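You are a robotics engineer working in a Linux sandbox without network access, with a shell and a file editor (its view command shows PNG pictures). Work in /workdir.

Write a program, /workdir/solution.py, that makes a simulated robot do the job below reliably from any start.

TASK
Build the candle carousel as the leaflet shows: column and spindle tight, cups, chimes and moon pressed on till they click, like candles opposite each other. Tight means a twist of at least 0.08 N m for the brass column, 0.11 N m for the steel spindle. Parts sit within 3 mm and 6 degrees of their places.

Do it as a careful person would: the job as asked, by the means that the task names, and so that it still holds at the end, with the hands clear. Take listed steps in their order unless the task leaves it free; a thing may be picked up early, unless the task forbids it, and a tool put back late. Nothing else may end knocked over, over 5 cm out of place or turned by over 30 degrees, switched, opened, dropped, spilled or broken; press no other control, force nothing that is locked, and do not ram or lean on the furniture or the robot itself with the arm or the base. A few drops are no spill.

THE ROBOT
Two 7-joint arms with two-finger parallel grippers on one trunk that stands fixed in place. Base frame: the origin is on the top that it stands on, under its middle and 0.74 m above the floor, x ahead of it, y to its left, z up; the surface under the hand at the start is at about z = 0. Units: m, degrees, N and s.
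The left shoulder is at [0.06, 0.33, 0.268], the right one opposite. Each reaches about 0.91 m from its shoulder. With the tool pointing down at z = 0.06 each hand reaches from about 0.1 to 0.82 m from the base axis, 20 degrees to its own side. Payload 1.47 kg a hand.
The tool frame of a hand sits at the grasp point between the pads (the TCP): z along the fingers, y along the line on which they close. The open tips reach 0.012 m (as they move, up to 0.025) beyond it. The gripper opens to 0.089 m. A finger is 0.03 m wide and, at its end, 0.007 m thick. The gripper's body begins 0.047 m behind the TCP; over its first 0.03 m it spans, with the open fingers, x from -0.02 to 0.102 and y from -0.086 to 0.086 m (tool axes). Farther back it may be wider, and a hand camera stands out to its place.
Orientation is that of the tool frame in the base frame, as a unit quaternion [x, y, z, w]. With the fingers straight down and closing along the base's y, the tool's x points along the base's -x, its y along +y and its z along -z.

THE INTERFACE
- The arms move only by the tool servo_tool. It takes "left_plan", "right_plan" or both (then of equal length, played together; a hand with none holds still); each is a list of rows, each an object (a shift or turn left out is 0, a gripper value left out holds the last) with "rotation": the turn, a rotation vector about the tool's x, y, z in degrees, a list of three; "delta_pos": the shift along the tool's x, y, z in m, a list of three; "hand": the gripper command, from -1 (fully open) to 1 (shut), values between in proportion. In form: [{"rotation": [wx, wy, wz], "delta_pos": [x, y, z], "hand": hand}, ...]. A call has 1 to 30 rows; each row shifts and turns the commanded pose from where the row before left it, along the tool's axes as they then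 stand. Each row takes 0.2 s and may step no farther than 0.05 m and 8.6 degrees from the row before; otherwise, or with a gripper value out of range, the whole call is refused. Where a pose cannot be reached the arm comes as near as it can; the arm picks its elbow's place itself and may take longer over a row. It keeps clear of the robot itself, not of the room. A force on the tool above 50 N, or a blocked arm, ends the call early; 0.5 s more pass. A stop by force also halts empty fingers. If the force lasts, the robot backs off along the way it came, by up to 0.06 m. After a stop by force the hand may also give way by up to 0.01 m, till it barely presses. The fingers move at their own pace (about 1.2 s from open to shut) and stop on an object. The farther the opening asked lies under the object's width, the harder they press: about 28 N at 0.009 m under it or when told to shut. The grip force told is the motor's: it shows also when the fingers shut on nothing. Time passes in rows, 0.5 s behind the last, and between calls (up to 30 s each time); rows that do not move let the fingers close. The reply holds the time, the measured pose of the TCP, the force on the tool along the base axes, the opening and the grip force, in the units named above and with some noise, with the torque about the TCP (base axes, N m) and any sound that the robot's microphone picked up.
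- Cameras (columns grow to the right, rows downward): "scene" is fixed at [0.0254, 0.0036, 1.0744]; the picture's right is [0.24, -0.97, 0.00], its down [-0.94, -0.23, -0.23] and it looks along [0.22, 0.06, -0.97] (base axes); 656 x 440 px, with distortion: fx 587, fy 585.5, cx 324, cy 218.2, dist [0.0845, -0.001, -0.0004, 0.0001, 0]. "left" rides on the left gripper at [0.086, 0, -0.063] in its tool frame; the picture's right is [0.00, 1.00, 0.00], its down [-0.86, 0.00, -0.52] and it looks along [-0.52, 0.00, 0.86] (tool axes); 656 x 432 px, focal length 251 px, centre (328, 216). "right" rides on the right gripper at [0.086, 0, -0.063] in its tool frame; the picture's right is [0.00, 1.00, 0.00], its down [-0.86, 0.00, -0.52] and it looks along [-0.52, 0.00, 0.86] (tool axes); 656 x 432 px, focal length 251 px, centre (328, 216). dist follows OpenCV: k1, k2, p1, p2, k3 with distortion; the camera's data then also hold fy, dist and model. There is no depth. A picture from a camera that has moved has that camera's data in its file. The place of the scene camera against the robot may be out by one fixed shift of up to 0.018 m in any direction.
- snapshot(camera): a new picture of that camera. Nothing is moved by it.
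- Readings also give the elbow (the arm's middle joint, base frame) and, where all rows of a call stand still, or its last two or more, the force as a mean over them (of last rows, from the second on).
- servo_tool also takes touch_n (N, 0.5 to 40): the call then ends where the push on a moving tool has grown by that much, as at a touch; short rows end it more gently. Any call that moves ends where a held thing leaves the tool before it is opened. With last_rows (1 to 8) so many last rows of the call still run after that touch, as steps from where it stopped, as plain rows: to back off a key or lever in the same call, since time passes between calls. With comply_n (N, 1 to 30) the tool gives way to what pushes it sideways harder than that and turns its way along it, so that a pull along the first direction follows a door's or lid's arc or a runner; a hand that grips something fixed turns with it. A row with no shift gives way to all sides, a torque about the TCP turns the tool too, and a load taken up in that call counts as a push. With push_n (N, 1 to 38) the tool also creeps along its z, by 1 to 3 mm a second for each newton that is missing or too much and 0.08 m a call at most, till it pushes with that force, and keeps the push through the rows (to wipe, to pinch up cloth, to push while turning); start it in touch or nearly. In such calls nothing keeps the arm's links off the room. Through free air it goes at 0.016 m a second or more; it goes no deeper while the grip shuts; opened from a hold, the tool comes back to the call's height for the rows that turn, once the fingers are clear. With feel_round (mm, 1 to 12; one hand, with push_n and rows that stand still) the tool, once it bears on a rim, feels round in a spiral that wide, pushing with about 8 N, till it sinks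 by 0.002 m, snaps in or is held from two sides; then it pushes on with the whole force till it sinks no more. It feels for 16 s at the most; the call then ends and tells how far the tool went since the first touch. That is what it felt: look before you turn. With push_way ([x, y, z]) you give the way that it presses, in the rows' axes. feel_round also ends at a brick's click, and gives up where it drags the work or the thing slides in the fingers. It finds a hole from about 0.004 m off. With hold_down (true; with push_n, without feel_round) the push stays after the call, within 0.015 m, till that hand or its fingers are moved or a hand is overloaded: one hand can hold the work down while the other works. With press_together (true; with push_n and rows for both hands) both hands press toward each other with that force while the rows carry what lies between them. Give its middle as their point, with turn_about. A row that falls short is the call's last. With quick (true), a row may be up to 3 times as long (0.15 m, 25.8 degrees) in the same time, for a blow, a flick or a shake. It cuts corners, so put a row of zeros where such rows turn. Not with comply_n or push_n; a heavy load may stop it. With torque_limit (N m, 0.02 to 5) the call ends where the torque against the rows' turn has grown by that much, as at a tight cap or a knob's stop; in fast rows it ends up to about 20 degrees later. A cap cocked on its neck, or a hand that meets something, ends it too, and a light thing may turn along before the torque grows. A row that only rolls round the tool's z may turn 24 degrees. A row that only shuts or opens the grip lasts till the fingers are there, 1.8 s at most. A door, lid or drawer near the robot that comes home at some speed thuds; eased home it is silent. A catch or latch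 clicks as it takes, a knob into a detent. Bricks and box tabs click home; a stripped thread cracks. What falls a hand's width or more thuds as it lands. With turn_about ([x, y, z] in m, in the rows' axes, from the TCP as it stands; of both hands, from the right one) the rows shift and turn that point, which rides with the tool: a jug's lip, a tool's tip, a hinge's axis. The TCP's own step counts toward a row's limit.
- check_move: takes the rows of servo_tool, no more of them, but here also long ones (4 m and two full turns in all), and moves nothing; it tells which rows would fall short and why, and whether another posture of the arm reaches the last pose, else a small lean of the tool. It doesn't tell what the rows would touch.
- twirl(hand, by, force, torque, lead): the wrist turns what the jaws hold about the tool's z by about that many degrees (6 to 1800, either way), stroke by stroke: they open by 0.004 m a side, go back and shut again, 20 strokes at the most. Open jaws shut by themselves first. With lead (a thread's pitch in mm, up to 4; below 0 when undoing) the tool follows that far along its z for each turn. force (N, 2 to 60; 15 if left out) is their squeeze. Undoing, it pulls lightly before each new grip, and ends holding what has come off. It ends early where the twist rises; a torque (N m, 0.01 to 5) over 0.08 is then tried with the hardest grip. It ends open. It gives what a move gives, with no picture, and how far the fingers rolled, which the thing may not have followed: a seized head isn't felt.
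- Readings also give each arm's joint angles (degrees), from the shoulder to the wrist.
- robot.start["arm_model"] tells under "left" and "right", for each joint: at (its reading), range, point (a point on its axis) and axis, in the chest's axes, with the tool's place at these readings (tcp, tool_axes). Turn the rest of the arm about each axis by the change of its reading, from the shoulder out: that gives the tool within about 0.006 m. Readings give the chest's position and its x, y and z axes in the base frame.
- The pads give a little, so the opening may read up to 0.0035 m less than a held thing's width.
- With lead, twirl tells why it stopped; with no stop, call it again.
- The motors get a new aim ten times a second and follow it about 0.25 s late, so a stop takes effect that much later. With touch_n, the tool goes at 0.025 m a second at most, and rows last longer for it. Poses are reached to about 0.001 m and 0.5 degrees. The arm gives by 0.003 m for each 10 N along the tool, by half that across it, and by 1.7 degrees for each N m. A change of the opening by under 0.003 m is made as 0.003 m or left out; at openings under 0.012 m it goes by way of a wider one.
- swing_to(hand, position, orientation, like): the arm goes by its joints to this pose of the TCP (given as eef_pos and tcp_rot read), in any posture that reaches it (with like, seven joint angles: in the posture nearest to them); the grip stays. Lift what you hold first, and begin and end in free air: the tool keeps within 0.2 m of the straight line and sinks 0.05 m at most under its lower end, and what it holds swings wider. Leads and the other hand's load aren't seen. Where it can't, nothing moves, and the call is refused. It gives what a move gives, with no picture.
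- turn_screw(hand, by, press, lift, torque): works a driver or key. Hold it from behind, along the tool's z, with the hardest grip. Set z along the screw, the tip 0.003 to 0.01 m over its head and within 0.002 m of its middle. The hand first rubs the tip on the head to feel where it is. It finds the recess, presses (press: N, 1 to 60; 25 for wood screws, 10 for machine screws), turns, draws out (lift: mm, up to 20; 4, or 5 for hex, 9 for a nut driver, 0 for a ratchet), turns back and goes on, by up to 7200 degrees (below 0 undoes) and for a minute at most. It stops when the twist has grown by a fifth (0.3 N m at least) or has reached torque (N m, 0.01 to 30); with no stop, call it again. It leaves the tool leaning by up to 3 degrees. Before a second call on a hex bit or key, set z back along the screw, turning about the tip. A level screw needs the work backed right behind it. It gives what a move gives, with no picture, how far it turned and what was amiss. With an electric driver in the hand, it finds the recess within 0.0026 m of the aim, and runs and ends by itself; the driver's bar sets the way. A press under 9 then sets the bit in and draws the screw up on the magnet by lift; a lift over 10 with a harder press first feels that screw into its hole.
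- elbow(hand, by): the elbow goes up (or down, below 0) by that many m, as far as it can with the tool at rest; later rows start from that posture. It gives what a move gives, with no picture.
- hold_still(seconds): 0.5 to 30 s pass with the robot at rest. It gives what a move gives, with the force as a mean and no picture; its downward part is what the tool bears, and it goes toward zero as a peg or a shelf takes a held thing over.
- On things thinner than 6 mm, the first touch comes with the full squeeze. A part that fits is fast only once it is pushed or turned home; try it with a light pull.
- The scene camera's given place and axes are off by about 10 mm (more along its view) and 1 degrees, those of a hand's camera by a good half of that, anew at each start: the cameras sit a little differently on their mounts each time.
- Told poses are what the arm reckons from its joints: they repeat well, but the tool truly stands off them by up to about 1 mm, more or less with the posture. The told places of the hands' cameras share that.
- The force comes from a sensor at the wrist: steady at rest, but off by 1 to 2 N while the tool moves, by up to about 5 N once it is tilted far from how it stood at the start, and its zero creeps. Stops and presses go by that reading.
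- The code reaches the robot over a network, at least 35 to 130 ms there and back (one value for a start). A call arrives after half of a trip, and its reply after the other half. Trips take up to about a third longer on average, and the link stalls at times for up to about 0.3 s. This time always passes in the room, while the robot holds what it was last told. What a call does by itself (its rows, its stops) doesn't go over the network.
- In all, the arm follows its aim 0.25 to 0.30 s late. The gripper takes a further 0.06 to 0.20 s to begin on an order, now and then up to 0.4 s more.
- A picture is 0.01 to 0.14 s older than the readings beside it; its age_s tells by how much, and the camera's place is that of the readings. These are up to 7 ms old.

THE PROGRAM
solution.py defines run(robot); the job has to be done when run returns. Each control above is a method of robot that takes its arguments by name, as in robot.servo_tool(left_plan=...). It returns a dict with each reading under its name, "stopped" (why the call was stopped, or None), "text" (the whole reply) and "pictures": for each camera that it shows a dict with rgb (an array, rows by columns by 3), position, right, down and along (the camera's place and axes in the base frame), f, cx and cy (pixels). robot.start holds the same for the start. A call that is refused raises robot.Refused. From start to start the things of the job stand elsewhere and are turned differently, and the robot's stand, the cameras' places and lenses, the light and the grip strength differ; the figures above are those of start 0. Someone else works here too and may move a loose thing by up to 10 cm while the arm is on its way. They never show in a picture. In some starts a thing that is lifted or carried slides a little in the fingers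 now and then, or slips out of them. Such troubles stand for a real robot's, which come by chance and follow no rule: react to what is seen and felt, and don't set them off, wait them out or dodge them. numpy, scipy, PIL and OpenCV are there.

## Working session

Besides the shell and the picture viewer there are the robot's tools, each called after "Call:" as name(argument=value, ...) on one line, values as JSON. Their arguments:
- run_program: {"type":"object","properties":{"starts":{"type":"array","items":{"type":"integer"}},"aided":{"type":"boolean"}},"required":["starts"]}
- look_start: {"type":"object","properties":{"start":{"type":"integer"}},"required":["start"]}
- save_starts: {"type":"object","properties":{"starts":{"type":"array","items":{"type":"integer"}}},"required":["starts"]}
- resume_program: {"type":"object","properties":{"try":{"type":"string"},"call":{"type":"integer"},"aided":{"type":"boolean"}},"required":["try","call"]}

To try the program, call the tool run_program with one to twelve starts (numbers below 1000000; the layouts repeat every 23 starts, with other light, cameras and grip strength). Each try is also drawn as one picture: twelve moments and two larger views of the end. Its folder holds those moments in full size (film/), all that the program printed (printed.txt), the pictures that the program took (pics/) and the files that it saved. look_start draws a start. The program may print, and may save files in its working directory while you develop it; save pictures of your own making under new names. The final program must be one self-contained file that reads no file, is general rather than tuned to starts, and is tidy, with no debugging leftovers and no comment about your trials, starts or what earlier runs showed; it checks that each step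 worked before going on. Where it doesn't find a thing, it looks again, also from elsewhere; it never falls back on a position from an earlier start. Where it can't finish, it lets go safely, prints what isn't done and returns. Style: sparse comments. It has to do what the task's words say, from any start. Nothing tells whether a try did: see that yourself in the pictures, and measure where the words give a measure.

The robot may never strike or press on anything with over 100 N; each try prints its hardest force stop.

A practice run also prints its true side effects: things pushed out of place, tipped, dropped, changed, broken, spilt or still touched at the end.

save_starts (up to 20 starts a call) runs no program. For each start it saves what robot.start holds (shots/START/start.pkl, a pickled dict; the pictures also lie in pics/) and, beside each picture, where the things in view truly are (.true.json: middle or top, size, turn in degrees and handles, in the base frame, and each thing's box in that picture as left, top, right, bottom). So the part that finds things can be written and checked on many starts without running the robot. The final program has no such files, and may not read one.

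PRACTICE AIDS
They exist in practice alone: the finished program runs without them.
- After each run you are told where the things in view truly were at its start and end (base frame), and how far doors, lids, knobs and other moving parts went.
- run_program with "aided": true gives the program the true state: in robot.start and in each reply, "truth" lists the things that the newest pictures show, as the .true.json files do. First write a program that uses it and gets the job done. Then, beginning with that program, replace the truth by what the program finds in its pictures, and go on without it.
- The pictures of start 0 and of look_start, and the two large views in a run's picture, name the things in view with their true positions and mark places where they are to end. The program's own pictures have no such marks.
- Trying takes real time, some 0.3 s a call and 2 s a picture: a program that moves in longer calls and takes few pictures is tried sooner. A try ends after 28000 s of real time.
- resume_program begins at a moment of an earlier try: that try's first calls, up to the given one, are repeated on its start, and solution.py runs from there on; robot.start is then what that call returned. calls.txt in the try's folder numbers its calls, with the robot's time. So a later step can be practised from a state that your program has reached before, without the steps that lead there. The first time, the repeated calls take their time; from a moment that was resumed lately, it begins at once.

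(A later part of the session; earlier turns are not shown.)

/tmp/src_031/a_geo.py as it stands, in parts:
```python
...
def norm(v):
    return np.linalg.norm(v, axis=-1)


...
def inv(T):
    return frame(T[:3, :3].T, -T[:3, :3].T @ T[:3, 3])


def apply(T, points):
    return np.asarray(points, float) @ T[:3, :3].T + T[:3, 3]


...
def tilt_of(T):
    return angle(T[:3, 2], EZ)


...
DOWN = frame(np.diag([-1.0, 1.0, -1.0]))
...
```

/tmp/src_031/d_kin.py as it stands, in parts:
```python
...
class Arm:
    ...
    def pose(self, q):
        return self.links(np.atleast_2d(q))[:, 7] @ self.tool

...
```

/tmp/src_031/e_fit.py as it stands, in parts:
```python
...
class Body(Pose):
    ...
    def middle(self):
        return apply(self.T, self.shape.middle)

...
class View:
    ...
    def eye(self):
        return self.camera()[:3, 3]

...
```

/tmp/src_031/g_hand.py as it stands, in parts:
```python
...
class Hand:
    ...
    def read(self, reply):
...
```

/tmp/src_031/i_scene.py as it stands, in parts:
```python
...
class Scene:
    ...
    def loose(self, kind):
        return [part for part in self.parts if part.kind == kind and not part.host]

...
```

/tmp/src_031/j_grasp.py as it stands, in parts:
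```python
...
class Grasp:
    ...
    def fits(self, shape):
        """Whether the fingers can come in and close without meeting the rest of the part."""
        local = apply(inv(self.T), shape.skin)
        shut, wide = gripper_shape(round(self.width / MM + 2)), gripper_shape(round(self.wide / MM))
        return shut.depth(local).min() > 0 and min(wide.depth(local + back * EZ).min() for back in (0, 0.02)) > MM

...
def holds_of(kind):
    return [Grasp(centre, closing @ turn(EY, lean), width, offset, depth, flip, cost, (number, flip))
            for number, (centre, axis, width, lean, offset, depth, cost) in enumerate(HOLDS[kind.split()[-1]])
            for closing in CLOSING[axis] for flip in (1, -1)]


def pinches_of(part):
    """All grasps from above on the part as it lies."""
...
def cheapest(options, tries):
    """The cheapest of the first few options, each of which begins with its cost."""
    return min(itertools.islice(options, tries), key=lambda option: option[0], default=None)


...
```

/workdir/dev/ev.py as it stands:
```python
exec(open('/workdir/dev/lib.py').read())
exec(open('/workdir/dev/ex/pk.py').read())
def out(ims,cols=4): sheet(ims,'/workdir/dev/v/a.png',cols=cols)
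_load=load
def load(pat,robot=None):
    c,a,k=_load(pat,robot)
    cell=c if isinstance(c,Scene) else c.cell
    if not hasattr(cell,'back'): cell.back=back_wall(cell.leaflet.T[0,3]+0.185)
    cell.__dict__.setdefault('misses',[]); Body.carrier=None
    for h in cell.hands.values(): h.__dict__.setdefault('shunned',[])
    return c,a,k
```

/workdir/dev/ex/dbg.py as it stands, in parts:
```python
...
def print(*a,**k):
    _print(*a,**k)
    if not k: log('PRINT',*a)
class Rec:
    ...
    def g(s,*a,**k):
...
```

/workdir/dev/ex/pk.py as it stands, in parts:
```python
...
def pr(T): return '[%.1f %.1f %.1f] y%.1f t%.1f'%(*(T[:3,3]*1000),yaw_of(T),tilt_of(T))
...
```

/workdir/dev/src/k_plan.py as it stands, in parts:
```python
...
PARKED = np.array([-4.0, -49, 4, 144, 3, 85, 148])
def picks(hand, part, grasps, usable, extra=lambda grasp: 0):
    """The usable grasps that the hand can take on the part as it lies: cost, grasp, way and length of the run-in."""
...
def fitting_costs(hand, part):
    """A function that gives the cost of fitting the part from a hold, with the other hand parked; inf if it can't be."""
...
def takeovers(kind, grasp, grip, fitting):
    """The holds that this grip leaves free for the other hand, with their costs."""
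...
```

```bash
cd /workdir && cat dev/src/i_scene.py; cat dev/src/d_kin.py | sed -n 1,60p
```

```text
# ---------------------------------------------------------------- what is where

def slab(xs, ys, zs, spacing=400):
    return Body(Solid([block(xs, ys, zs)], spacing))


def easel(T, half):
    return Body(Solid([np.vstack([block((-1, 260), (-half, half), (0,)), block((145, 150), (-half, half), (260,))])], 30), T)


def side_wall(y):
    return Body(slab((-900, 900), (0, 500), (0, 1500)).shape, shift(y=y))


def back_wall(x):
    return Body(slab((0, 500), (-900, 900), (0, 1500)).shape, shift(x))


def merit_of(part):
    return part.merit


def view_doubts(views, mm):
    return {view.error: doubt(mm, 0.12) for view in views}


class Part(Body):
    """A part that is fitted has a host, and a seat in the host's frame."""

    def __init__(self, kind, T, shape=None):
        super().__init__(shape or shape_of(kind), T)
        self.kind, self.merit, self.host, self.seat = kind, 0.0, None, None

    def doubt(self, mm, tilt, yaw):
        return doubt(mm, (tilt, tilt, yaw if self.shape.turned else 1e-3), shift(*self.shape.middle))


class Scene:
    def __init__(self):
        self.parts, self.boards, self.base, self.misses = [], [], None, []
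        self.room = [slab((-300, 900), (-900, 900), (-50, 0)), slab((-120, 85), (-60, 60), (0, 135), 12),
                     slab((-110, 25), (-30, 30), (0, 900), 40)]
        self.wall, self.back, self.leaflet = side_wall(0.45), back_wall(0.66), easel(shift(0.46), 400)
        self.clutter = [slab((100, 550), (-500, 455), (0, 110), 60)]

    @property
    def fixtures(self):
        return [*self.room, self.wall, self.back, self.leaflet, *self.boards, *self.clutter]

    def solids(self, *without):
        return [body for body in (*self.boards, self.leaflet, *self.parts) if body not in without]

    def fitted(self, kind):
        return [part for part in self.parts if part.kind == kind and (part.host or part is self.base)]

    def loose(self, kind):
        return [part for part in self.parts if part.kind == kind and not part.host]

    def missing(self):
        return [kind for kind, (_, count, _) in KINDS.items() if sum(part.kind == kind for part in self.parts) < count]

    def unfitted(self):
        return [kind for kind in JOINTS for _ in range(KINDS[kind][1] - len(self.fitted(kind)))]

    def carousel(self):
        return [part for part in self.parts if part.host or part is self.base]

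    def level(self):
        """The height that no loose part reaches, wherever it is put."""
        return 0.018 + max([0.05] + [2 * shape_of(kind).middle[2] for kind in self.unfitted()])

    def top(self):
        return max(part.skin()[:, 2].max() for part in self.carousel())

    def floor(self, points):
        """Height of the surface under each point."""
        height = np.zeros(points.shape[:-1])
        for board in self.boards:
            height[(np.abs(apply(inv(board.T), points)[..., :2]) < (0.145, 0.12)).all(-1)] = 0.018
        if self.base:
            height[norm(points[..., :2] - self.base.T[:2, 3]) < 0.075] = 0.014
        return height

    def openness(self, points, part):
        """How good the points are for the part to lie at: near a hand, and far from other parts, edges and the robot."""
        rims = [body.skin() for body in (*self.solids(part), *self.room[1:])]
        rims += [circle(0.065, 0, 0.06, y) for y in (-0.33, 0.33)]
        room = cKDTree(np.vstack(rims)[:, :2]).query(points[:, :2])[0].clip(max=0.07)
        return room + 0.3 * norm(points - self.base.T[:3, 3]).clip(max=0.2) - 0.06 * norm(np.abs(points) - (0.34, 0.18, 0))

    def seats(self, kind):
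        """The places still free for a kind of part, as hosts and poses on them."""
        joint = JOINTS[kind]
        hosts = self.fitted(joint.host)
        if joint.host == "cup":
            bar = inv(self.fitted("bar")[0].T)
            hosts = [cup for cup in hosts if (np.prod(apply(bar, cup.T[:3, 3])[:2]) > 0) == (kind == "purple candle")]
        spots = [turn(EZ, bearing) @ shift(joint.radius * MM, 0, joint.level * MM) for bearing in joint.bearings]
        return [(host, spot) for host in hosts for spot in spots
                if not any(part.host is host and norm(part.seat[:3, 3] - spot[:3, 3]) < 0.006 for part in self.parts)]

    def attach(self, part, host, seat):
        sag = turn(EY, 2.6 * (part.kind == "vane"))
        part.host, part.seat = host, seat @ sag if part.shape.turned else shift(*seat[:3, 3])
        self.parts.append(self.parts.pop(self.parts.index(part)))
        self.settle()

    def detach(self, part):
        part.host = None
        for rider in self.parts:
            if rider.host is part:
                self.detach(rider)

    def settle(self):
        for part in self.parts:
            if part.host:
                part.T = part.host.T @ part.seat

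    def keep_turn(self, part):
        """Takes over how the bar or the hub is seen to be turned on its seat."""
        seen = inv(part.host.T) @ part.T if part.host else None
        if part.kind == "bar":
            part.seat = upright(part.seat[:3, 3], yaw_of(seen))
        if part.kind == "hub":
            part.seat = frame(seen[:3, :3], apply(part.seat, HUB_PIVOT) - seen[:3, :3] @ HUB_PIVOT)

    def locate_wall(self, views):
        """The side wall is where wood on the table meets paler plaster above it."""
        search, ys = Search(views, "paper"), np.arange(0.42, 0.85, 0.004)
        foot = np.stack(np.meshgrid(np.linspace(0.15, 0.7, 24), ys, [0.0]), -1)[:, :, 0]
        steps = [search.tint(i, foot + 0.012 * EZ) - search.tint(i, foot - 0.012 * EY) for i in range(len(views))]
        steps = np.clip(np.hstack(steps), -0.3, 0.8)
        step = np.nansum(steps, 1) / (np.isfinite(steps).sum(1) + 10)
        if step.max() > 0.2:
            self.wall = side_wall(ys[step > 0.8 * step.max()].mean() - 0.018)

    def locate_base(self, views):
        search = Search(views, "black", [self.leaflet])
        base = Part("base", search.standing(shape_of("base"), (0.12, 0.52), (-0.3, 0.25))[0])
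        fit([(view, base) for view in views], {base: doubt((8, 8, 0.01), 0.01)}, reaches=(6, 4, 3))
        search, yaws = Search(views, "brass"), np.arange(0, 90, 1.5)
        pins = np.array([apply(base.T @ turn(EZ, yaw + 45), circle(0.058, 0.019, n=4)) for yaw in yaws])
        glint = np.hstack([search.tint(i, pins) for i in range(len(views))])
        base.T = base.T @ turn(EZ, yaws[np.nansum(np.abs(glint - np.nanmedian(glint)).clip(max=1), 1).argmax()])
        return base

    def locate_fixtures(self, views):
        """Finds the base, the boards and the leaflet, and with them where the cameras truly sit."""
        base, pine, paper = self.locate_base(views), Search(views, "pine"), Search(views, "paper")
        things = [Body(shape_of("board"), pine.standing(shape_of("board"), (0.2, 0.47), ys)[0])
                  for ys in ((0.03, 0.5), (-0.55, -0.05))]
        things += [Body(shape_of("leaflet"), paper.standing(shape_of("leaflet"), (0.42, 0.62), (-0.3, 0.3))[0]), base]
        doubts = {thing: doubt((10, 10, 0.2), (0.03, 0.03, 3)) for thing in things}
        doubts.update({view.mount: doubt(6, 0.7) for view in views})
        fit([(view, thing) for view in views for thing in (*things, *view.fingers)], {**doubts, **view_doubts(views, 0.3)},
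            reaches=(9, 6, 4, 3, 2, 1.5), most=140)
        if min(rating(views, thing)[0] for thing in things) < 0.55:
            return False
        self.boards = [Body(Solid([block((-145, 145), (-120, 120), (0, 18))], 12), thing.T) for thing in things[:2]]
        self.leaflet, self.base, self.clutter, self.parts = easel(things[2].T, 213), base, [], [base]
        self.back = back_wall(self.leaflet.T[0, 3] + 0.185)
        return True

    def judge(self, search, kind, shape, T):
        """A part of the kind fitted to the views from T, with its merit; that is less where the fingers have missed it."""
        part, others = Part(kind, T, shape), self.solids()
        fit([(view, part) for view in search.views], {part: part.doubt((4, 4, 2), 6, 6)}, others, (4, 2.5, 1.5), 140)
        merit, weight = rating(search.views, part, others)
        gap = abs(hovering(shape, part.T[None], self.floor)[0])
        part.merit = merit * min(1, search.parted(part, others) / 0.5) * weight / (weight + 0.2)
        part.merit += 0.03 * (tilt_of(part.T) < 8) - min(0.1, 20 * max(0, gap - 0.002))
        part.merit -= 0.1 * sum(miss.kind == kind and norm(miss.middle() - part.middle()) < 0.006
                                and angle(miss.T[:3, 2], part.T[:3, 2]) < 20 for miss in self.misses)
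        return part

    def match(self, search, kinds, seed, known=None):
        """The likeliest part at the seed; one that is known already is also tried turned about."""
        tries = [(kind, *guess) for kind in kinds for guess in search.lying(kind, seed, self.floor, 2 if known else 1)]
        if known:
            tries += [(known.kind, shape_of(known.kind), T) for T in search.spun(shape_of(known.kind), known.T)]
        best = max([*(self.judge(search, *guess) for guess in tries), *[known] * bool(known)], key=merit_of, default=None)
        if best and best.merit > 0.4 and best is not known and best.shape is shape_of(best.kind):
            over = jogged(best.T[None], best.shape.skin.mean(0), np.r_[0, 0, 0, np.pi * best.T[:3, 0]][None])[0]
            best = max(best, self.judge(search, best.kind, best.shape, over), key=merit_of)
        return best

    def taken(self, points):
        """Whether a good share of the points lies in a part that is known."""
        return any(np.mean(part.shape.depth(apply(inv(part.T), points)).min(-1) < 0.004) > 0.35
                   for part in self.parts if part is not self.base)

    def searching(self, views, material):
        return Search(views, material, [self.leaflet, self.wall, self.back, *self.room[1:]])

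    def identify(self, views):
        """Looks in the views for every part that is missing."""
        def wanted(seed):
            return [kind for kind in self.missing() if material in KINDS[kind][0] and not self.taken(seed)]

        def accept(part, least):
            if part.merit > least and part.kind in self.missing() and not self.taken(part.skin()):
                self.parts.append(part)

        for material in dict.fromkeys(material for kind in self.missing() for material in KINDS[kind][0].split()):
            search, doubtful = self.searching(views, material), []
            for seed in search.seeds(self.floor, (-0.03, self.back.T[0, 3] - 0.04), (-0.6, self.wall.T[1, 3]))[:60]:
                part = self.match(search.near(seed), wanted(seed), seed)
                if part:
                    accept(part, 0.66)
                    doubtful.append([seed, part])
            for most in (6, 3, 3):
                doubtful = sorted((pair for pair in doubtful if wanted(pair[0])), key=lambda pair: -pair[1].merit)
                for pair in doubtful[:most]:
                    seed, part = pair
                    if kinds := wanted(seed):
                        pair[1] = self.match(search.near(seed), kinds, seed, part if part.kind in kinds else None) or part
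                        accept(pair[1], 0.62)
            for part in sorted((pair[1] for pair in doubtful), key=lambda part: -part.merit - 0.12 * (tilt_of(part.T) < 8)):
                accept(part, 0.38)


# ---------------------------------------------------------------- the arms

# Balls round the links of the stretched-out arm, from its shoulder: link, x, y, z, radius.
ARM_BALLS = np.array([
    (0, 0, 0, -0.24, 0.052), (0, 0, 0, -0.2, 0.052), (0, 0, 0, -0.16, 0.052), (0, 0, 0, -0.12, 0.052),
    (1, 0, 0, -0.08, 0.052), (1, 0, 0.01, -0.04, 0.054), (1, 0, 0, 0, 0.052), (1, 0, 0.04, 0, 0.052),
    (2, 0, 0.075, 0, 0.052), (2, 0, 0.075, 0.045, 0.048), (2, 0, 0.06, 0.085, 0.048), (2, 0, 0.02, 0.1, 0.05),
    (2, 0, 0, 0.125, 0.05), (2, 0, 0, 0.16, 0.05), (3, 0, 0, 0.2, 0.05), (3, 0.025, -0.005, 0.245, 0.052),
    (3, 0.0525, 0, 0.293, 0.05), (3, 0.0525, -0.04, 0.293, 0.05), (4, 0.0525, -0.075, 0.293, 0.05),
    (4, 0.025, -0.07, 0.33, 0.047), (4, 0, -0.045, 0.36, 0.047), (4, -0.025, -0.005, 0.38, 0.048),
    (4, -0.025, 0, 0.42, 0.047), (4, -0.025, 0, 0.46, 0.047), (5, -0.025, 0, 0.5, 0.046),
    (5, -0.025, -0.025, 0.53, 0.044), (5, -0.025, -0.06, 0.56, 0.038), (5, -0.025, -0.07, 0.6, 0.038),
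    (5, -0.025, -0.06, 0.6355, 0.044), (5, -0.025, -0.02, 0.6355, 0.044), (6, -0.025, 0.025, 0.6355, 0.044),
    (6, -0.063, 0.01, 0.64, 0.044), (6, -0.101, 0, 0.635, 0.044), (6, -0.101, 0, 0.665, 0.044),
    (6, -0.101, 0, 0.695, 0.044), (6, -0.101, 0, 0.725, 0.044)])
BALL_LINK = ARM_BALLS[:, 0].astype(int)
BALL_RADIUS = ARM_BALLS[:, 4]


class Arm:
    """Kinematics of one arm; joint angles in degrees, batched along the first axis."""

    def __init__(self, model, chest):
        back, points, axes = chest, [], []
        for point, axis, at in zip(np.array(model["point"]), unit(model["axis"]), model["at"]):
            points.append(apply(back, point))
            axes.append(back[:3, :3] @ axis)
            back = back @ shift(*point) @ turn(axis, -at) @ shift(*-point)
        self.tool = back @ frame(Rotation.from_matrix(np.array(model["tool_axes"]).T).as_matrix(), model["tcp"])
        self.points, self.axes = np.array(points), np.array(axes)
        self.spin = np.array([cross_matrix(w) for w in axes])
        self.spin2 = self.spin @ self.spin
        self.low, self.high = np.array(model["range"]).T
        self.shoulder = self.points[0]
        self.side = np.sign(self.axes[0, 2])
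        self.centres = self.shoulder + ARM_BALLS[:, 1:4] * (1, self.side, 1)

    def links(self, q):
        a = np.radians(q)[:, :, None, None]
        joint = np.zeros((len(q), 7, 4, 4))
        joint[..., :3, :3] = np.eye(3) + np.sin(a) * self.spin + (1 - np.cos(a)) * self.spin2
        joint[..., :3, 3] = self.points - (joint[..., :3, :3] @ self.points[:, :, None])[..., 0]
        joint[..., 3, 3] = 1
        out = np.empty((len(q), 8, 4, 4))
        out[:, 0] = np.eye(4)
        for i in range(7):
            out[:, i + 1] = out[:, i] @ joint[:, i]
        return out

    def pose(self, q):
        return self.links(np.atleast_2d(q))[:, 7] @ self.tool

    def balls(self, q):
        L = self.links(np.atleast_2d(q))[:, BALL_LINK]
        return (L[..., :3, :3] @ self.centres[:, :, None])[..., 0] + L[..., :3, 3]

    def solve(self, targets, q, rounds=30):
        """Joint angles near q that reach the targets, and which of them do."""
```

```bash
cd /workdir && cat dev/ex/dbg.py; cat dev/mock.py; ls runs/031_start29/ev | tail -20; ls runs/031_start1/ev | grep fetch; ls runs/031_start31/ev | grep fetch
```

```text
np.set_printoptions(precision=1,suppress=True,linewidth=200)
os.makedirs('raw',exist_ok=True); os.makedirs('ev',exist_ok=True)
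_LOG=open('log.txt','w',buffering=1); _R=None
def log(*a): print('#%d t%.0f'%(_R.n,_R.t),*a,file=_LOG)
_print=print
def print(*a,**k):
    _print(*a,**k)
    if not k: log('PRINT',*a)
class Rec:
    def __init__(s,robot): s.r=robot; s.Refused=robot.Refused; s.start=robot.start; s.n=0; s.t=robot.start.get('time',0); s.last=robot.start; s.truth=robot.start.get('truth'); s.seen=set()
    def __getattr__(s,name):
        def f(**k):
            if time.time()-_T0>CAP: raise TimeoutError('cap')
            try: r=getattr(s.r,name)(**k)
            except s.r.Refused as e:
                log('REFUSED',name,k.get('hand'),str(e)[:70],np.round(k.get('like',0)),'from',np.round(s.last.get(k.get('hand','')+'_joint angles',0))); raise
            s.n+=1; s.t=r.get('time',s.t)
            if name not in s.seen: s.seen.add(name); log('keys',name,list(r.keys()))
            if name=='snapshot':
                s.truth=r.get('truth'); s.file=os.path.abspath('raw/%04d.png'%s.n); cv2.imwrite(s.file,r['pictures'][k['camera']]['rgb'][:,:,::-1],[cv2.IMWRITE_PNG_COMPRESSION,1]); log('  . snap',k['camera'])
            else:
                s.last=r; h=k.get('hand') or ('left' if 'left_plan' in k else 'right')
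                extra=[l for l in r['text'].split('\n') if l and not l.startswith(('left_','right_','time','chest')) and 'joints allow' not in l]
                e=' | '.join(extra).replace('the force on the tool changed by as much as was asked','TOUCH').replace("the commanded pose now lies on the row's line, as far along as the tool got",'').replace('the commanded pose is now the measured one','=')
                q=np.array(r[h+'_joint angles'])
                log('  .',name[:5],h[0],np.array(r[h+'_eef_pos'])*1000,'F',np.array(r.get(h+'_mean force',r[h+'_contact_force'])),'Mz %.2f'%r[h+'_moment'][2],'o %.1f'%(r[h+'_opening']*1000),
                    ('q %s off %.0f'%(q.round().astype(int),np.abs(q-k['like']).max()) if 'like' in k else ''),*(['!!',e[:300]] if e else []))
            return r
        return f
NAMES={'bar':'bell bar','hub':'hub','base':'base'}
def true_of(part):
    ts=[t for t in (_R.truth or []) if (part.kind.split()[0] in t['name'])]
    if not ts: return ''
    t=min(ts,key=lambda t:norm(np.array(t['centre'])-part.middle())); return 'TRUE d%s y%s t%s'%((part.middle()-t['centre'])*1000,t['yaw'],t['tilt'])
_vi=View.__init__
def _init(s,p,m): _vi(s,p,m); _FILES[id(s.rgb)]=_R.file
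View.__init__=_init
def traced(cls,name,after=None,keep=False):
    f=getattr(cls,name)
    def g(s,*a,**k):
        if keep: dump((s,a,k),'ev/%04d_%s.pkl'%(_R.n,name))
        brief=[getattr(x,'name',None) or getattr(x,'kind',None) or (x if isinstance(x,str) else '') for x in (s,*a)]
        log('>',name,*filter(None,brief)); c=time.process_time()
        try: r=f(s,*a,**k)
        except Trouble as e: log('< %s TROUBLE'%name,e); raise
        c=time.process_time()-c
        if after: log('<',name,after(r,s,*a,**k),'cpu %.1f'%c if c>1 else '')
        return r
    setattr(cls,name,g)
def _parts(s): return ''.join('\n      %s %s m%.2f %s'%(p.kind,pr(p.T),p.merit,true_of(p)) for p in s.parts)
traced(Cell,'survey',lambda r,s:'wall %.3f missing %s'%(s.wall.T[1,3],s.missing())+_parts(s))
traced(Cell,'search',lambda r,s,*a:s.missing())
traced(Scene,'identify',lambda r,s,v:'%d views, missing %s'%(len(v),s.missing()),True)
traced(Scene,'locate_fixtures',lambda r,s,v:r,True)
traced(Cell,'inspect',lambda r,s,p:'%d views m%.2f'%(len(r[1]),p.merit)+(' -> %s m%.2f moved %s %s'%(pr(r[0].T),r[0].merit,dv(p.T,r[0].T),true_of(r[0])) if r[0] else ' GONE %s'%pr(p.T)))
traced(Cell,'fetch',lambda r,s,k:r and r.name,True)
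traced(Cell,'pick',lambda r,s,h,p,v,g,*a:'grasp %s w%.1f fam %s lean %.0f'%(g.centre*1000,g.width*1000,g.family,tilt_of(h.T@inv(DOWN))),True)
for _n in ('hand_over','set_down','drag','bring','place','recheck','find_carousel','recover','screw','approach'): traced(Cell,_n,None,_n in('place','hand_over'))
traced(Cell,'check_carousel',lambda r,s,v:'%s %s %.2f/%.2f'%(r,pr(s.base.T),*rating(v,s.base,s.solids())),True)
traced(Cell,'measure',lambda r,s,h,v,host,e:'%.2f slid %s'%(r,dv(inv(h.grasp.T),h.grip))+(' host %s %.2f'%(pr(host.T),rating([*v,*e],host,s.solids())[0]) if host else ''),True)
traced(Cell,'follow_slide',lambda r,s,h,v:'%d views slid %s'%(len(v),dv(inv(h.grasp.T),h.grip)),True)
traced(Cell,'face',lambda r,s,p,v:'%s seat yaw %.1f %.2f'%(pr(p.T),yaw_of(p.seat),rating(v,p,s.solids())[0]),True)
traced(Cell,'review',None,True); traced(Hand,'lift')
traced(Cell,'bites',lambda r,s,*a:r)
traced(Cell,'insert',lambda r,s,h,host,seat,o:'%s left %s'%(r,(h.tool[:3,3]-(host.T@seat@inv(h.grip))[:3,3])*1000),True)
traced(Cell,'sits',lambda r,s,p,v:'%s %s %.2f %s'%(r,pr(p.T),rating(v,p,s.solids())[0],true_of(p)),True)
_travel=Hand.travel
def _tr(s,way,*a):
    c=time.process_time(); r=_travel(s,way,*a)
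    if not r or time.process_time()-c>3: log('travel',s.name,r,'cpu %.1f'%(time.process_time()-c))
    return r
Hand.travel=_tr
_run=run
RESUME=STOP=None; CAP=4000; _T0=time.time(); MOST=99
def run(robot):
    global _R
    _R=Rec(robot); t=time.time(); cells=[]; init=Cell.__init__
    def made(s,r):
        s.misses=[]
        if RESUME:
            c,a,k=load(RESUME,_R); s.__dict__.update(c.__dict__)
            for h in s.hands.values(): h.cell=s; h.aim=None
            s.call('hold_still',seconds=0.5); Cell.survey=lambda s:None
        else: init(s,r)
        if STOP:
            old=Cell.fetch; Cell.fetch=lambda s,kind:old(s,kind) if kind!=STOP else 1/0
        rec=Cell.recover; n=[0]
        def counted(s):
            n[0]+=1
            if n[0]>MOST: raise TimeoutError('troubles')
            rec(s)
        Cell.recover=counted
        cells.append(s)
    Cell.__init__=made
    try: _run(_R)
    except Exception as e: print('ERR',repr(e),[(f.name,f.lineno) for f in traceback.extract_tb(e.__traceback__) if f.name not in 'fg'][-6:])
    print('end: unfitted',len(cells[0].unfitted()),'calls',_R.n,'t %.0f wall %.0f cpu %.0f'%(_R.t,time.time()-t,time.process_time()))
exec(open('/workdir/dev/lib.py').read())
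class Refused(Exception): pass
class Bot:
    Refused=Refused
    def __init__(s,k):
        s.start=pickle.load(open('/workdir/shots/%d/start.pkl'%k,'rb')); s.t=0; s.n=0
        s.arm={h:Arm(s.start['arm_model'][h],shift(*s.start['chest position'])) for h in HANDS}
        s.q={h:np.array(s.start[h+'_joint angles'],float) for h in HANDS}; s.o={h:WIDE for h in HANDS}; s.aim={h:s.arm[h].pose(s.q[h])[0] for h in HANDS}; s.width=0
    def reply(s):
        r={'stopped':None,'text':''}; s.n+=1
        for h in HANDS:
            T=s.arm[h].pose(s.q[h])[0]
            r.update({h+'_joint angles':s.q[h],h+'_opening':s.o[h],h+'_tcp_rot':Rotation.from_matrix(T[:3,:3]).as_quat(),h+'_eef_pos':T[:3,3],h+'_moment':np.zeros(3),h+'_contact_force':np.zeros(3)})
        return r
    def swing_to(s,hand,position,like,orientation):
        s.t+=0.8+np.abs(s.q[hand]-like).max()/45; s.q[hand]=np.array(like); s.aim[hand]=s.arm[hand].pose(s.q[hand])[0]; return s.reply()
    def snapshot(s,camera): s.t+=0.8; return s.reply()
    def servo_tool(s,left_plan=None,right_plan=None,**k):
        h='left' if left_plan else 'right'; s.t+=0.5
        for row in left_plan or right_plan:
            s.t+=0.2
            if 'hand' in row: s.o[h]=max((1-row['hand'])/2*WIDE,s.width if row['hand']==1 else 0); s.t+=1
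            s.aim[h]=s.aim[h]@twist(np.r_[row.get('delta_pos',[0,0,0]),np.radians(row.get('rotation',[0,0,0]))])
            q,ok=s.arm[h].solve(s.aim[h],s.q[h][None]); s.q[h]=q[0]
            if not ok[0] or s.arm[h].room(q[0])<0: s.bad=getattr(s,'bad',0)+1
        return s.reply()
class V:
    def __init__(s,h): s.e=apply(h.T,h.camera[:3,3]); s.error=Pose(); s.screens=[]
    def eye(s): return s.e
    def likeness(s,*a): return 0.5
def _snap(h): h.cell.call('snapshot',camera=h.name); return V(h)
Hand.snap=_snap
fit=lambda *a,**k:None; Body.carrier=None
rating=lambda *a,**k:(0.8,1)
_close=Hand.close_on
def close_on(h,part,g): h.cell.robot.width=g.width; _close(h,part,g)
Hand.close_on=close_on
VERB=len(sys.argv)>2
class M(Cell):
    def survey(s):
        parts,boards,leaf,wall=pickle.load(open('/workdir/dev/v/det%d.pkl'%s.k,'rb'))
        if VERB or 1:
            n=[len(list(s.scan(h,SURVEY,0.27))) for h in (s.hands['right'],s.hands['left'])]; s.out=['survey%s'%n]
        s.wall=side_wall(wall-0.012); s.leaflet=easel(leaf,213); s.back=back_wall(leaf[0,3]+0.185); s.clutter=[]
        s.boards=[Body(Solid([block((-145, 145), (-120, 120), (0, 18))], 12),T) for T in boards]
        s.parts=[Part(k,T) for k,T in parts]; s.base=s.parts[0]
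        if s.k==13: s.parts=[p for p in s.parts if p.T[1,3]>-0.5]
        for kind in s.missing():
            if kind=='spindle': s.parts.append(Part(kind,moved(s.loose('column')[0].T,(0.065,0,0))))
            elif kind=='vane': s.parts.append(Part(kind,upright((0.018,-0.204,0.003),40)@turn(EX,90)))
            else: s.parts.append(Part(kind,upright((0.407,0.434,0.004) if s.k==16 else (0.465,0.216,0.004))))
    def inspect(s,part):
        views=s.look_round(part.skin(24),0.12+part.shape.radius,2,[part])
        if len(views)<2: s.out.append('views%d'%len(views))
        return part,views
    def look(s,hand,*a,**k):
        v=super().look(hand,*a,**k)
        if v is None and s.base: s.out.append('nolook(%s)'%hand.name[0])
        return v
    def hand_over(s,g):
        super().hand_over(g); s.out.append('HO%s'%(g.other.held.T[:3,3]*100).round().astype(int))
        if VERB: print('   handover',g.other.held.T[:3,3],g.grasp.centre,g.other.grasp.family)
        return g.other
    def insert(s,hand,host,seat,offsets):
        hand.line(host.T@seat@inv(hand.grip)); sp=Space(hand,[hand.held]).tool(hand.T,hand.grasp.loose)
        s.out.append('%s/%s'%(hand.held.kind[:3],hand.name[0])+(str(hand.grasp.family[0]) if hand.held.kind in('vane','bar') else '')+('(%.1f)'%(sp*1000) if sp<0.001 else ''))
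        if VERB: print(hand.held.kind,hand.name,hand.grasp.family,'q',hand.q.round(),'spare %.1f'%(sp*1000),'t %.0f cpu %.0f'%(s.robot.t,time.process_time()))
        return True
    def bites(s,hand,axis):
        hand.zero=np.array([0,0,5.]); return super().bites(hand,axis)
    def screw(s,hand,part,axis):
        hand.roll(hand.free_roll(-1)); a=hand.free_roll(1); s.out.append('roll%.0f'%a); hand.roll(a)
    def drag(s,hand,part,way):
        tool=way.poses[3]; by=way.poses[4][:3,3]-tool[:3,3]; super().drag(hand,part,way); part.T=moved(part.T,by); s.out.append('DRAG(%s %s tilt %.0f)'%(hand.name[0],(by*1000).round(),tilt_of(tool@inv(DOWN))))
    def set_down(s,hand):
        p=hand.held; super().set_down(hand); p.T=moved(p.T,-hovering(p.shape,p.T[None],s.floor)[0]*EZ); s.out.append('DOWN(%s tilt %.0f)'%((p.middle()*100).round(),tilt_of(p.T)))
for k in eval(sys.argv[1]):
    c=M(Bot(k)); c.k=k; t=time.process_time()
    try: c.build()
    except Trouble as e: print('GAVE UP',e)
    print(k,' '.join(c.out),'BAD%d'%c.robot.bad if hasattr(c.robot,'bad') else '','| t %.0f calls %d cpu %.0f'%(c.robot.t,c.robot.n,time.process_time()-t))
1107_identify.pkl
1113_identify.pkl
1147_identify.pkl
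1183_identify.pkl
1192_fetch.pkl
1217_fetch.pkl
1217_identify.pkl
1222_identify.pkl
1255_identify.pkl
1273_identify.pkl
1284_fetch.pkl
1302_identify.pkl
1308_fetch.pkl
1324_fetch.pkl
1324_identify.pkl
1341_fetch.pkl
1341_identify.pkl
1358_identify.pkl
1363_fetch.pkl
1369_fetch.pkl
0070_fetch.pkl
0143_fetch.pkl
0183_fetch.pkl
0290_fetch.pkl
0341_fetch.pkl
0397_fetch.pkl
0453_fetch.pkl
0501_fetch.pkl
0547_fetch.pkl
0599_fetch.pkl
0651_fetch.pkl
0687_fetch.pkl
0721_fetch.pkl
0753_fetch.pkl
0784_fetch.pkl
0813_fetch.pkl
0842_fetch.pkl
0871_fetch.pkl
0908_fetch.pkl
0925_fetch.pkl
0951_fetch.pkl
0968_fetch.pkl
1041_fetch.pkl
0044_fetch.pkl
0123_fetch.pkl
0138_fetch.pkl
0174_fetch.pkl
0267_fetch.pkl
0327_fetch.pkl
0377_fetch.pkl
0431_fetch.pkl
0480_fetch.pkl
0528_fetch.pkl
0579_fetch.pkl
0613_fetch.pkl
0647_fetch.pkl
0681_fetch.pkl
0716_fetch.pkl
0748_fetch.pkl
0777_fetch.pkl
0808_fetch.pkl
0840_fetch.pkl
0872_fetch.pkl
0892_fetch.pkl
0911_fetch.pkl
0970_fetch.pkl
```

```bash
cd /workdir && cat > /tmp/t1.py <<'E'
exec(open('/workdir/dev/ev.py').read())
for ev in sys.argv[1:]:
    c,a,k=load(ev)
    kind=a[0]
    for h in c.hands.values(): h.q=PARKED*(np.array([1,1,1,1,1,1,1])); h.T=h.arm.pose(h.q)[0]; h.sag=np.eye(4)
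    for part in c.loose(kind):
        print(ev,kind,pr(part.T),'mid',part.middle()*1000, 'xaxis',part.T[:3,0],'z',part.T[:3,2])
        for h in c.hands.values():
            if norm(h.arm.shoulder-part.middle())>0.85: continue
            t=time.time()
            fitting=fitting_costs(h,part)
            d=cheapest(picks(h,part,holds_of(kind),lambda hold:fitting(hold)<np.inf),6)
            f2=fitting_costs(h.other,part)
            i=cheapest(picks(h,part,pinches_of(part),lambda g:g.fits(part.shape) and any(takeovers(kind,g,inv(g.T),f2))),3)
            n=cheapest(picks(h,part,pinches_of(part),lambda g:g.fits(part.shape)),3)
            print('  ',h.name,[None if p is None else (round(p[0],1),(p[1].centre*1000).round(),round(tilt_of(part.T@p[1].T@inv(DOWN)))) for p in (d,i,n)],'%.0fs'%(time.time()-t))
E
python3 /tmp/t1.py 031_start29/ev/0869_fetch.pkl 031_start31/ev/0872_fetch.pkl 031_start1/ev/0908_fetch.pkl 031_start1/ev/0925_fetch.pkl 031_start1/ev/0951_fetch.pkl 031_start1/ev/0968_fetch.pkl; grep -v '  \. ' runs/031_start1/log.txt | grep -v REFUSED | sed -n '/#871 /,/#1041 /p' | cut -c1-200 | head -90
```

```text
031_start29/ev/0869_fetch.pkl vane [359.4 -288.9 19.5] y-90.1 t2.3 mid [ 359.51 -323.2    25.16] xaxis [-0.   -1.   -0.03] z [ 0.03 -0.03  1.  ]
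   left [(np.float64(1.6), array([5., 0., 9.]), 26), None, (np.float64(2.1), array([5., 0., 7.]), 29)] 2s
   right [(np.float64(0.8), array([5., 0., 9.]), 26), None, (np.float64(1.1), array([ 5.,  0., 11.]), 2)] 2s
031_start29/ev/0869_fetch.pkl vane [417.0 -288.9 19.4] y-89.8 t3.6 mid [ 417.46 -323.27   24.93] xaxis [ 0.   -1.   -0.03] z [ 0.06 -0.03  1.  ]
   left [(np.float64(2.1), array([5., 0., 9.]), 26), None, (np.float64(2.8), array([5., 0., 7.]), 29)] 2s
   right [(np.float64(1.0), array([5., 0., 9.]), 26), None, (np.float64(1.4), array([ 5.,  0., 11.]), 4)] 2s
031_start29/ev/0869_fetch.pkl vane [68.2 -238.9 2.6] y-25.6 t90.2 mid [ 100.78 -246.65    9.4 ] xaxis [ 0.95 -0.24  0.2 ] z [ 0.24  0.97 -0.  ]
   left [None, None, None] 1s
   right [None, (np.float64(10.3), array([56.,  0.,  7.]), 41), (np.float64(10.3), array([56.,  0.,  7.]), 41)] 1s
031_start31/ev/0872_fetch.pkl vane [152.1 -426.4 3.5] y177.6 t90.1 mid [ 118.8  -431.31    9.4 ] xaxis [-0.98 -0.13  0.17] z [ 0.13 -0.99 -0.  ]
   left [None, None, None] 1s
   right [None, None, None] 1s
031_start1/ev/0908_fetch.pkl vane [496.9 -394.4 1.9] y157.0 t88.4 mid [ 464.11 -387.53    8.33] xaxis [-0.96  0.21  0.19] z [-0.21 -0.98  0.03]
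   right [None, None, None] 1s
031_start1/ev/0925_fetch.pkl vane [496.5 -445.0 2.7] y155.5 t89.1 mid [ 463.82 -437.71    9.51] xaxis [-0.95  0.22  0.2 ] z [-0.22 -0.97  0.02]
   right [None, (np.float64(1.5), array([56.,  0.,  7.]), 28), (np.float64(2.1), array([56.,  0.,  7.]), 28)] 2s
031_start1/ev/0951_fetch.pkl vane [495.7 -445.9 2.4] y158.8 t89.6 mid [ 462.67 -440.38    9.02] xaxis [-0.97  0.17  0.19] z [-0.17 -0.98  0.01]
   right [None, (np.float64(2.0), array([56.,  0.,  7.]), 28), (np.float64(1.6), array([56.,  0.,  7.]), 28)] 1s
031_start1/ev/0968_fetch.pkl vane [495.6 -446.9 3.0] y161.5 t86.9 mid [ 462.28 -441.7     8.73] xaxis [-0.97  0.16  0.17] z [-0.16 -0.99  0.05]
   right [None, (np.float64(2.4), array([56.,  0.,  7.]), 31), (np.float64(2.5), array([42.,  0.,  7.]), 31)] 1s
#871 t1344 > sits vane
#871 t1344 < sits True [276.8 29.8 179.2] y-157.8 t2.9 0.26 TRUE d[ 1.2 -1.1  1.6] y-158.0 t4 
#871 t1344 > fetch vane
#871 t1344 > inspect vane
#875 t1349 < inspect 2 views m0.71 -> [360.2 -289.2 19.3] y-90.3 t2.0 m0.64 moved [0.7 0.3 -0.3 | 0.3 -0.0 -0.3] TRUE d[ 0.1 -0.5  5.1] y-90.0 t3 
#875 t1349 > pick right vane
#879 t1356 > approach right vane
#882 t1361 > lift right
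#885 t1366 < pick grasp [5. 0. 9.] w5.8 fam (0, 1) lean 30 
#885 t1366 < fetch right cpu 1.6
#885 t1366 > place right
#885 t1366 > bring right
#887 t1368 > check_carousel
#887 t1368 < check_carousel True [293.9 36.0 -0.0] y33.7 t0.0 0.75/0.79 
#892 t1373 > follow_slide right
#892 t1373 < follow_slide 2 views slid [-0.1 0.0 0.2 | 0.2 -0.1 0.2] cpu 3.4
#892 t1373 > face hub
#892 t1373 < face [294.1 35.6 158.4] y-86.5 t1.5 seat yaw -120.2 0.77 
#892 t1373 > measure right hub
#892 t1373 < measure 0.59 slid [-0.1 0.3 0.9 | 0.4 -0.3 0.7] host [294.2 36.3 158.2] y-87.0 t1.6 0.74 
#892 t1373 > insert right hub
#902 t1390 < insert True left [ 0.3 -0.   1.7] 
#908 t1396 > sits vane
#908 t1396 < sits True [294.9 17.3 179.4] y-87.0 t1.1 0.40 TRUE d[-0.3 -0.8  4.1] y-87.0 t6 
#908 t1396 > fetch vane
#908 t1396 > inspect vane
#915 t1407 < inspect 2 views m0.61 -> [496.5 -395.0 2.7] y155.5 t89.1 m0.55 moved [0.5 -0.7 0.7 | -0.9 0.7 -0.7] TRUE d[-1.2 -0.7 -0.5] y167.0 t90 cpu 1.6
#915 t1407 > drag right vane
#924 t1429 < fetch TROUBLE the vane had to be drawn into the open
#924 t1429 PRINT Trouble: the vane had to be drawn into the open.
#924 t1429 > recover
#925 t1432 > search
#925 t1432 < search [] 
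#925 t1432 > fetch vane
#925 t1432 > inspect vane
#930 t1440 < inspect 2 views m0.55 GONE [496.5 -445.0 2.7] y155.5 t89.1 cpu 1.7
#930 t1440 > search
#930 t1440 > identify
#930 t1440 < identify 2 views, missing [] cpu 7.2
#930 t1440 > inspect vane
#936 t1454 < inspect 2 views m0.65 -> [495.8 -395.6 4.0] y160.6 t91.7 m0.54 moved [0.8 -1.7 0.2 | -3.0 0.1 1.0] TRUE d[-1.5 -0.4 -0.3] y170.0 t90 cpu 1.8
#936 t1454 < search [] cpu 9.0
#936 t1454 > inspect vane
#942 t1464 < inspect 2 views m0.54 -> [495.7 -395.9 2.4] y158.8 t89.6 m0.52 moved [-0.3 1.5 0.3 | 2.1 0.7 -1.6] TRUE d[-1.3 -0.4 -1. ] y170.0 t90 cpu 1.5
#942 t1464 > drag right vane
#950 t1484 < fetch TROUBLE the vane had to be drawn into the open
#950 t1484 PRINT Trouble: the vane had to be drawn into the open.
#950 t1484 > recover
#951 t1488 > search
#951 t1488 < search [] 
#951 t1488 > fetch vane
#951 t1488 > inspect vane
#957 t1496 < inspect 2 views m0.52 -> [495.6 -396.9 3.0] y161.5 t86.9 m0.60 moved [8.7 0.7 -48.2 | 2.8 -0.6 1.7] TRUE d[-0.7 -0.7 -1.3] y171.0 t90 cpu 1.7
#957 t1496 > drag right vane
#967 t1521 < fetch TROUBLE the vane had to be drawn into the open
#967 t1521 PRINT Trouble: the vane had to be drawn into the open.
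#967 t1521 > recover
#968 t1525 > search
#968 t1525 < search [] 
#968 t1525 > fetch vane
#968 t1525 > inspect vane
#974 t1533 < inspect 2 views m0.60 -> [494.0 -397.9 2.0] y164.5 t89.5 m0.62 moved [9.3 -0.0 -48.1 | -1.8 -4.6 -1.1] TRUE d[-0.5 -0.5 -1.6] y175.0 t90 cpu 1.6
#974 t1533 > pick right vane
#979 t1540 > approach right vane
#983 t1545 > lift right
#985 t1550 < pick grasp [56.   0.   6.8] w1.4 fam None lean 29 
#985 t1550 > hand_over right
#995 t1562 > follow_slide right
#995 t1562 < follow_slide 2 views slid [-0.6 2.6 1.1 | 0.0 -0.1 -0.3] cpu 3.5
#997 t1566 > approach left vane
#1002 t1573 < fetch left cpu 7.0
#1002 t1573 > place left
#1002 t1573 > bring left
#1007 t1582 > check_carousel
#1007 t1582 < check_carousel True [293.0 35.8 0.0] y33.5 t0.0 0.84/1.00 
#1012 t1587 > follow_slide left
#1012 t1587 < follow_slide 2 views slid [-0.1 -0.0 0.0 | -0.1 0.2 -0.1] cpu 3.6
#1012 t1587 > face hub
#1012 t1587 < face [293.0 33.8 157.9] y48.0 t4.8 seat yaw 14.6 0.33 
#1012 t1587 > measure left hub
#1012 t1587 < measure 0.59 slid [-1.3 -0.2 -1.4 | -0.9 0.8 0.1] host [293.2 35.8 158.3] y53.5 t0.4 0.51 
#1012 t1587 > bring left
#1017 t1602 > check_carousel
#1017 t1602 < check_carousel True [294.8 36.8 0.0] y33.5 t0.0 0.55/1.00 
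#1023 t1608 > follow_slide left
#1023 t1608 < follow_slide 2 views slid [-1.3 -0.2 -1.4 | -0.9 0.8 0.1] cpu 3.6
#1023 t1608 > face hub
#1023 t1608 < face [295.6 37.2 157.3] y-88.1 t4.4 seat yaw -121.6 0.62 
#1023 t1608 > measure left hub
#1023 t1608 < measure 0.64 slid [-1.0 -0.1 -1.4 | -0.8 0.7 0.0] host [295.5 38.2 157.7] y-87.4 t4.1 0.64 
```

```bash
cd /workdir && cat > /tmp/t2.py <<'E'
exec(open('/workdir/dev/ev.py').read())
ims=[]
for ev,f in (('031_start31/ev/0872_fetch.pkl','031_start31'),('031_start1/ev/0908_fetch.pkl','031_start1')):
    c,a,k=load(ev)
    n=int(ev.split('/')[-1][:4])
    files=[x for x in sorted(glob.glob('/workdir/runs/%s/raw/*.png'%f)) if int(x[-8:-4])>n][:2]
    ims+=[cv2.rotate(cv2.imread(x),cv2.ROTATE_180) for x in files]
    for b in c.boards: print(pr(b.T), (apply(b.T,np.array([(x,y,0) for x in(-.145,.145) for y in (-.12,.12)]))*1000).round().tolist())
out(ims,2)
E
python3 /tmp/t2.py; ls runs | grep -E 'start(8|31)$'; for r in runs/02[6-9]_start8 runs/030_start8; do [ -d $r ] && grep -v '  \. ' $r/log.txt | grep -E 'pick grasp|Trouble|drag' | tail -5 | cut -c1-150; done
```

```text
[360.0 191.1 -0.6] y0.0 t0.0 [[215.0, 71.0, -0.0], [215.0, 311.0, -0.0], [505.0, 71.0, -1.0], [505.0, 311.0, -1.0]]
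[359.9 -358.4 -0.8] y0.0 t0.0 [[215.0, -478.0, -1.0], [215.0, -238.0, -1.0], [505.0, -478.0, -1.0], [505.0, -238.0, -1.0]]
[355.8 285.7 -0.8] y2.0 t0.0 [[215.0, 161.0, -1.0], [207.0, 401.0, -1.0], [505.0, 171.0, -1.0], [497.0, 411.0, -1.0]]
[359.4 -258.7 -0.6] y-0.0 t0.0 [[214.0, -379.0, -1.0], [214.0, -139.0, -1.0], [504.0, -379.0, -1.0], [504.0, -139.0, -1.0]]
029_start8
031_start31
#919 t1423 < pick grasp [5. 0. 9.] w5.8 fam (1, 1) lean 27 
#950 t1467 < pick grasp [5. 0. 9.] w5.8 fam (0, -1) lean 30 
#988 t1524 < pick grasp [8.  0.  6.5] w13.0 fam None lean 11 
#1014 t1562 < pick grasp [56.   0.   6.8] w1.4 fam None lean 42 
#1106 t1704 < pick grasp [0. 0. 7.] w13.7 fam None lean 9 
```

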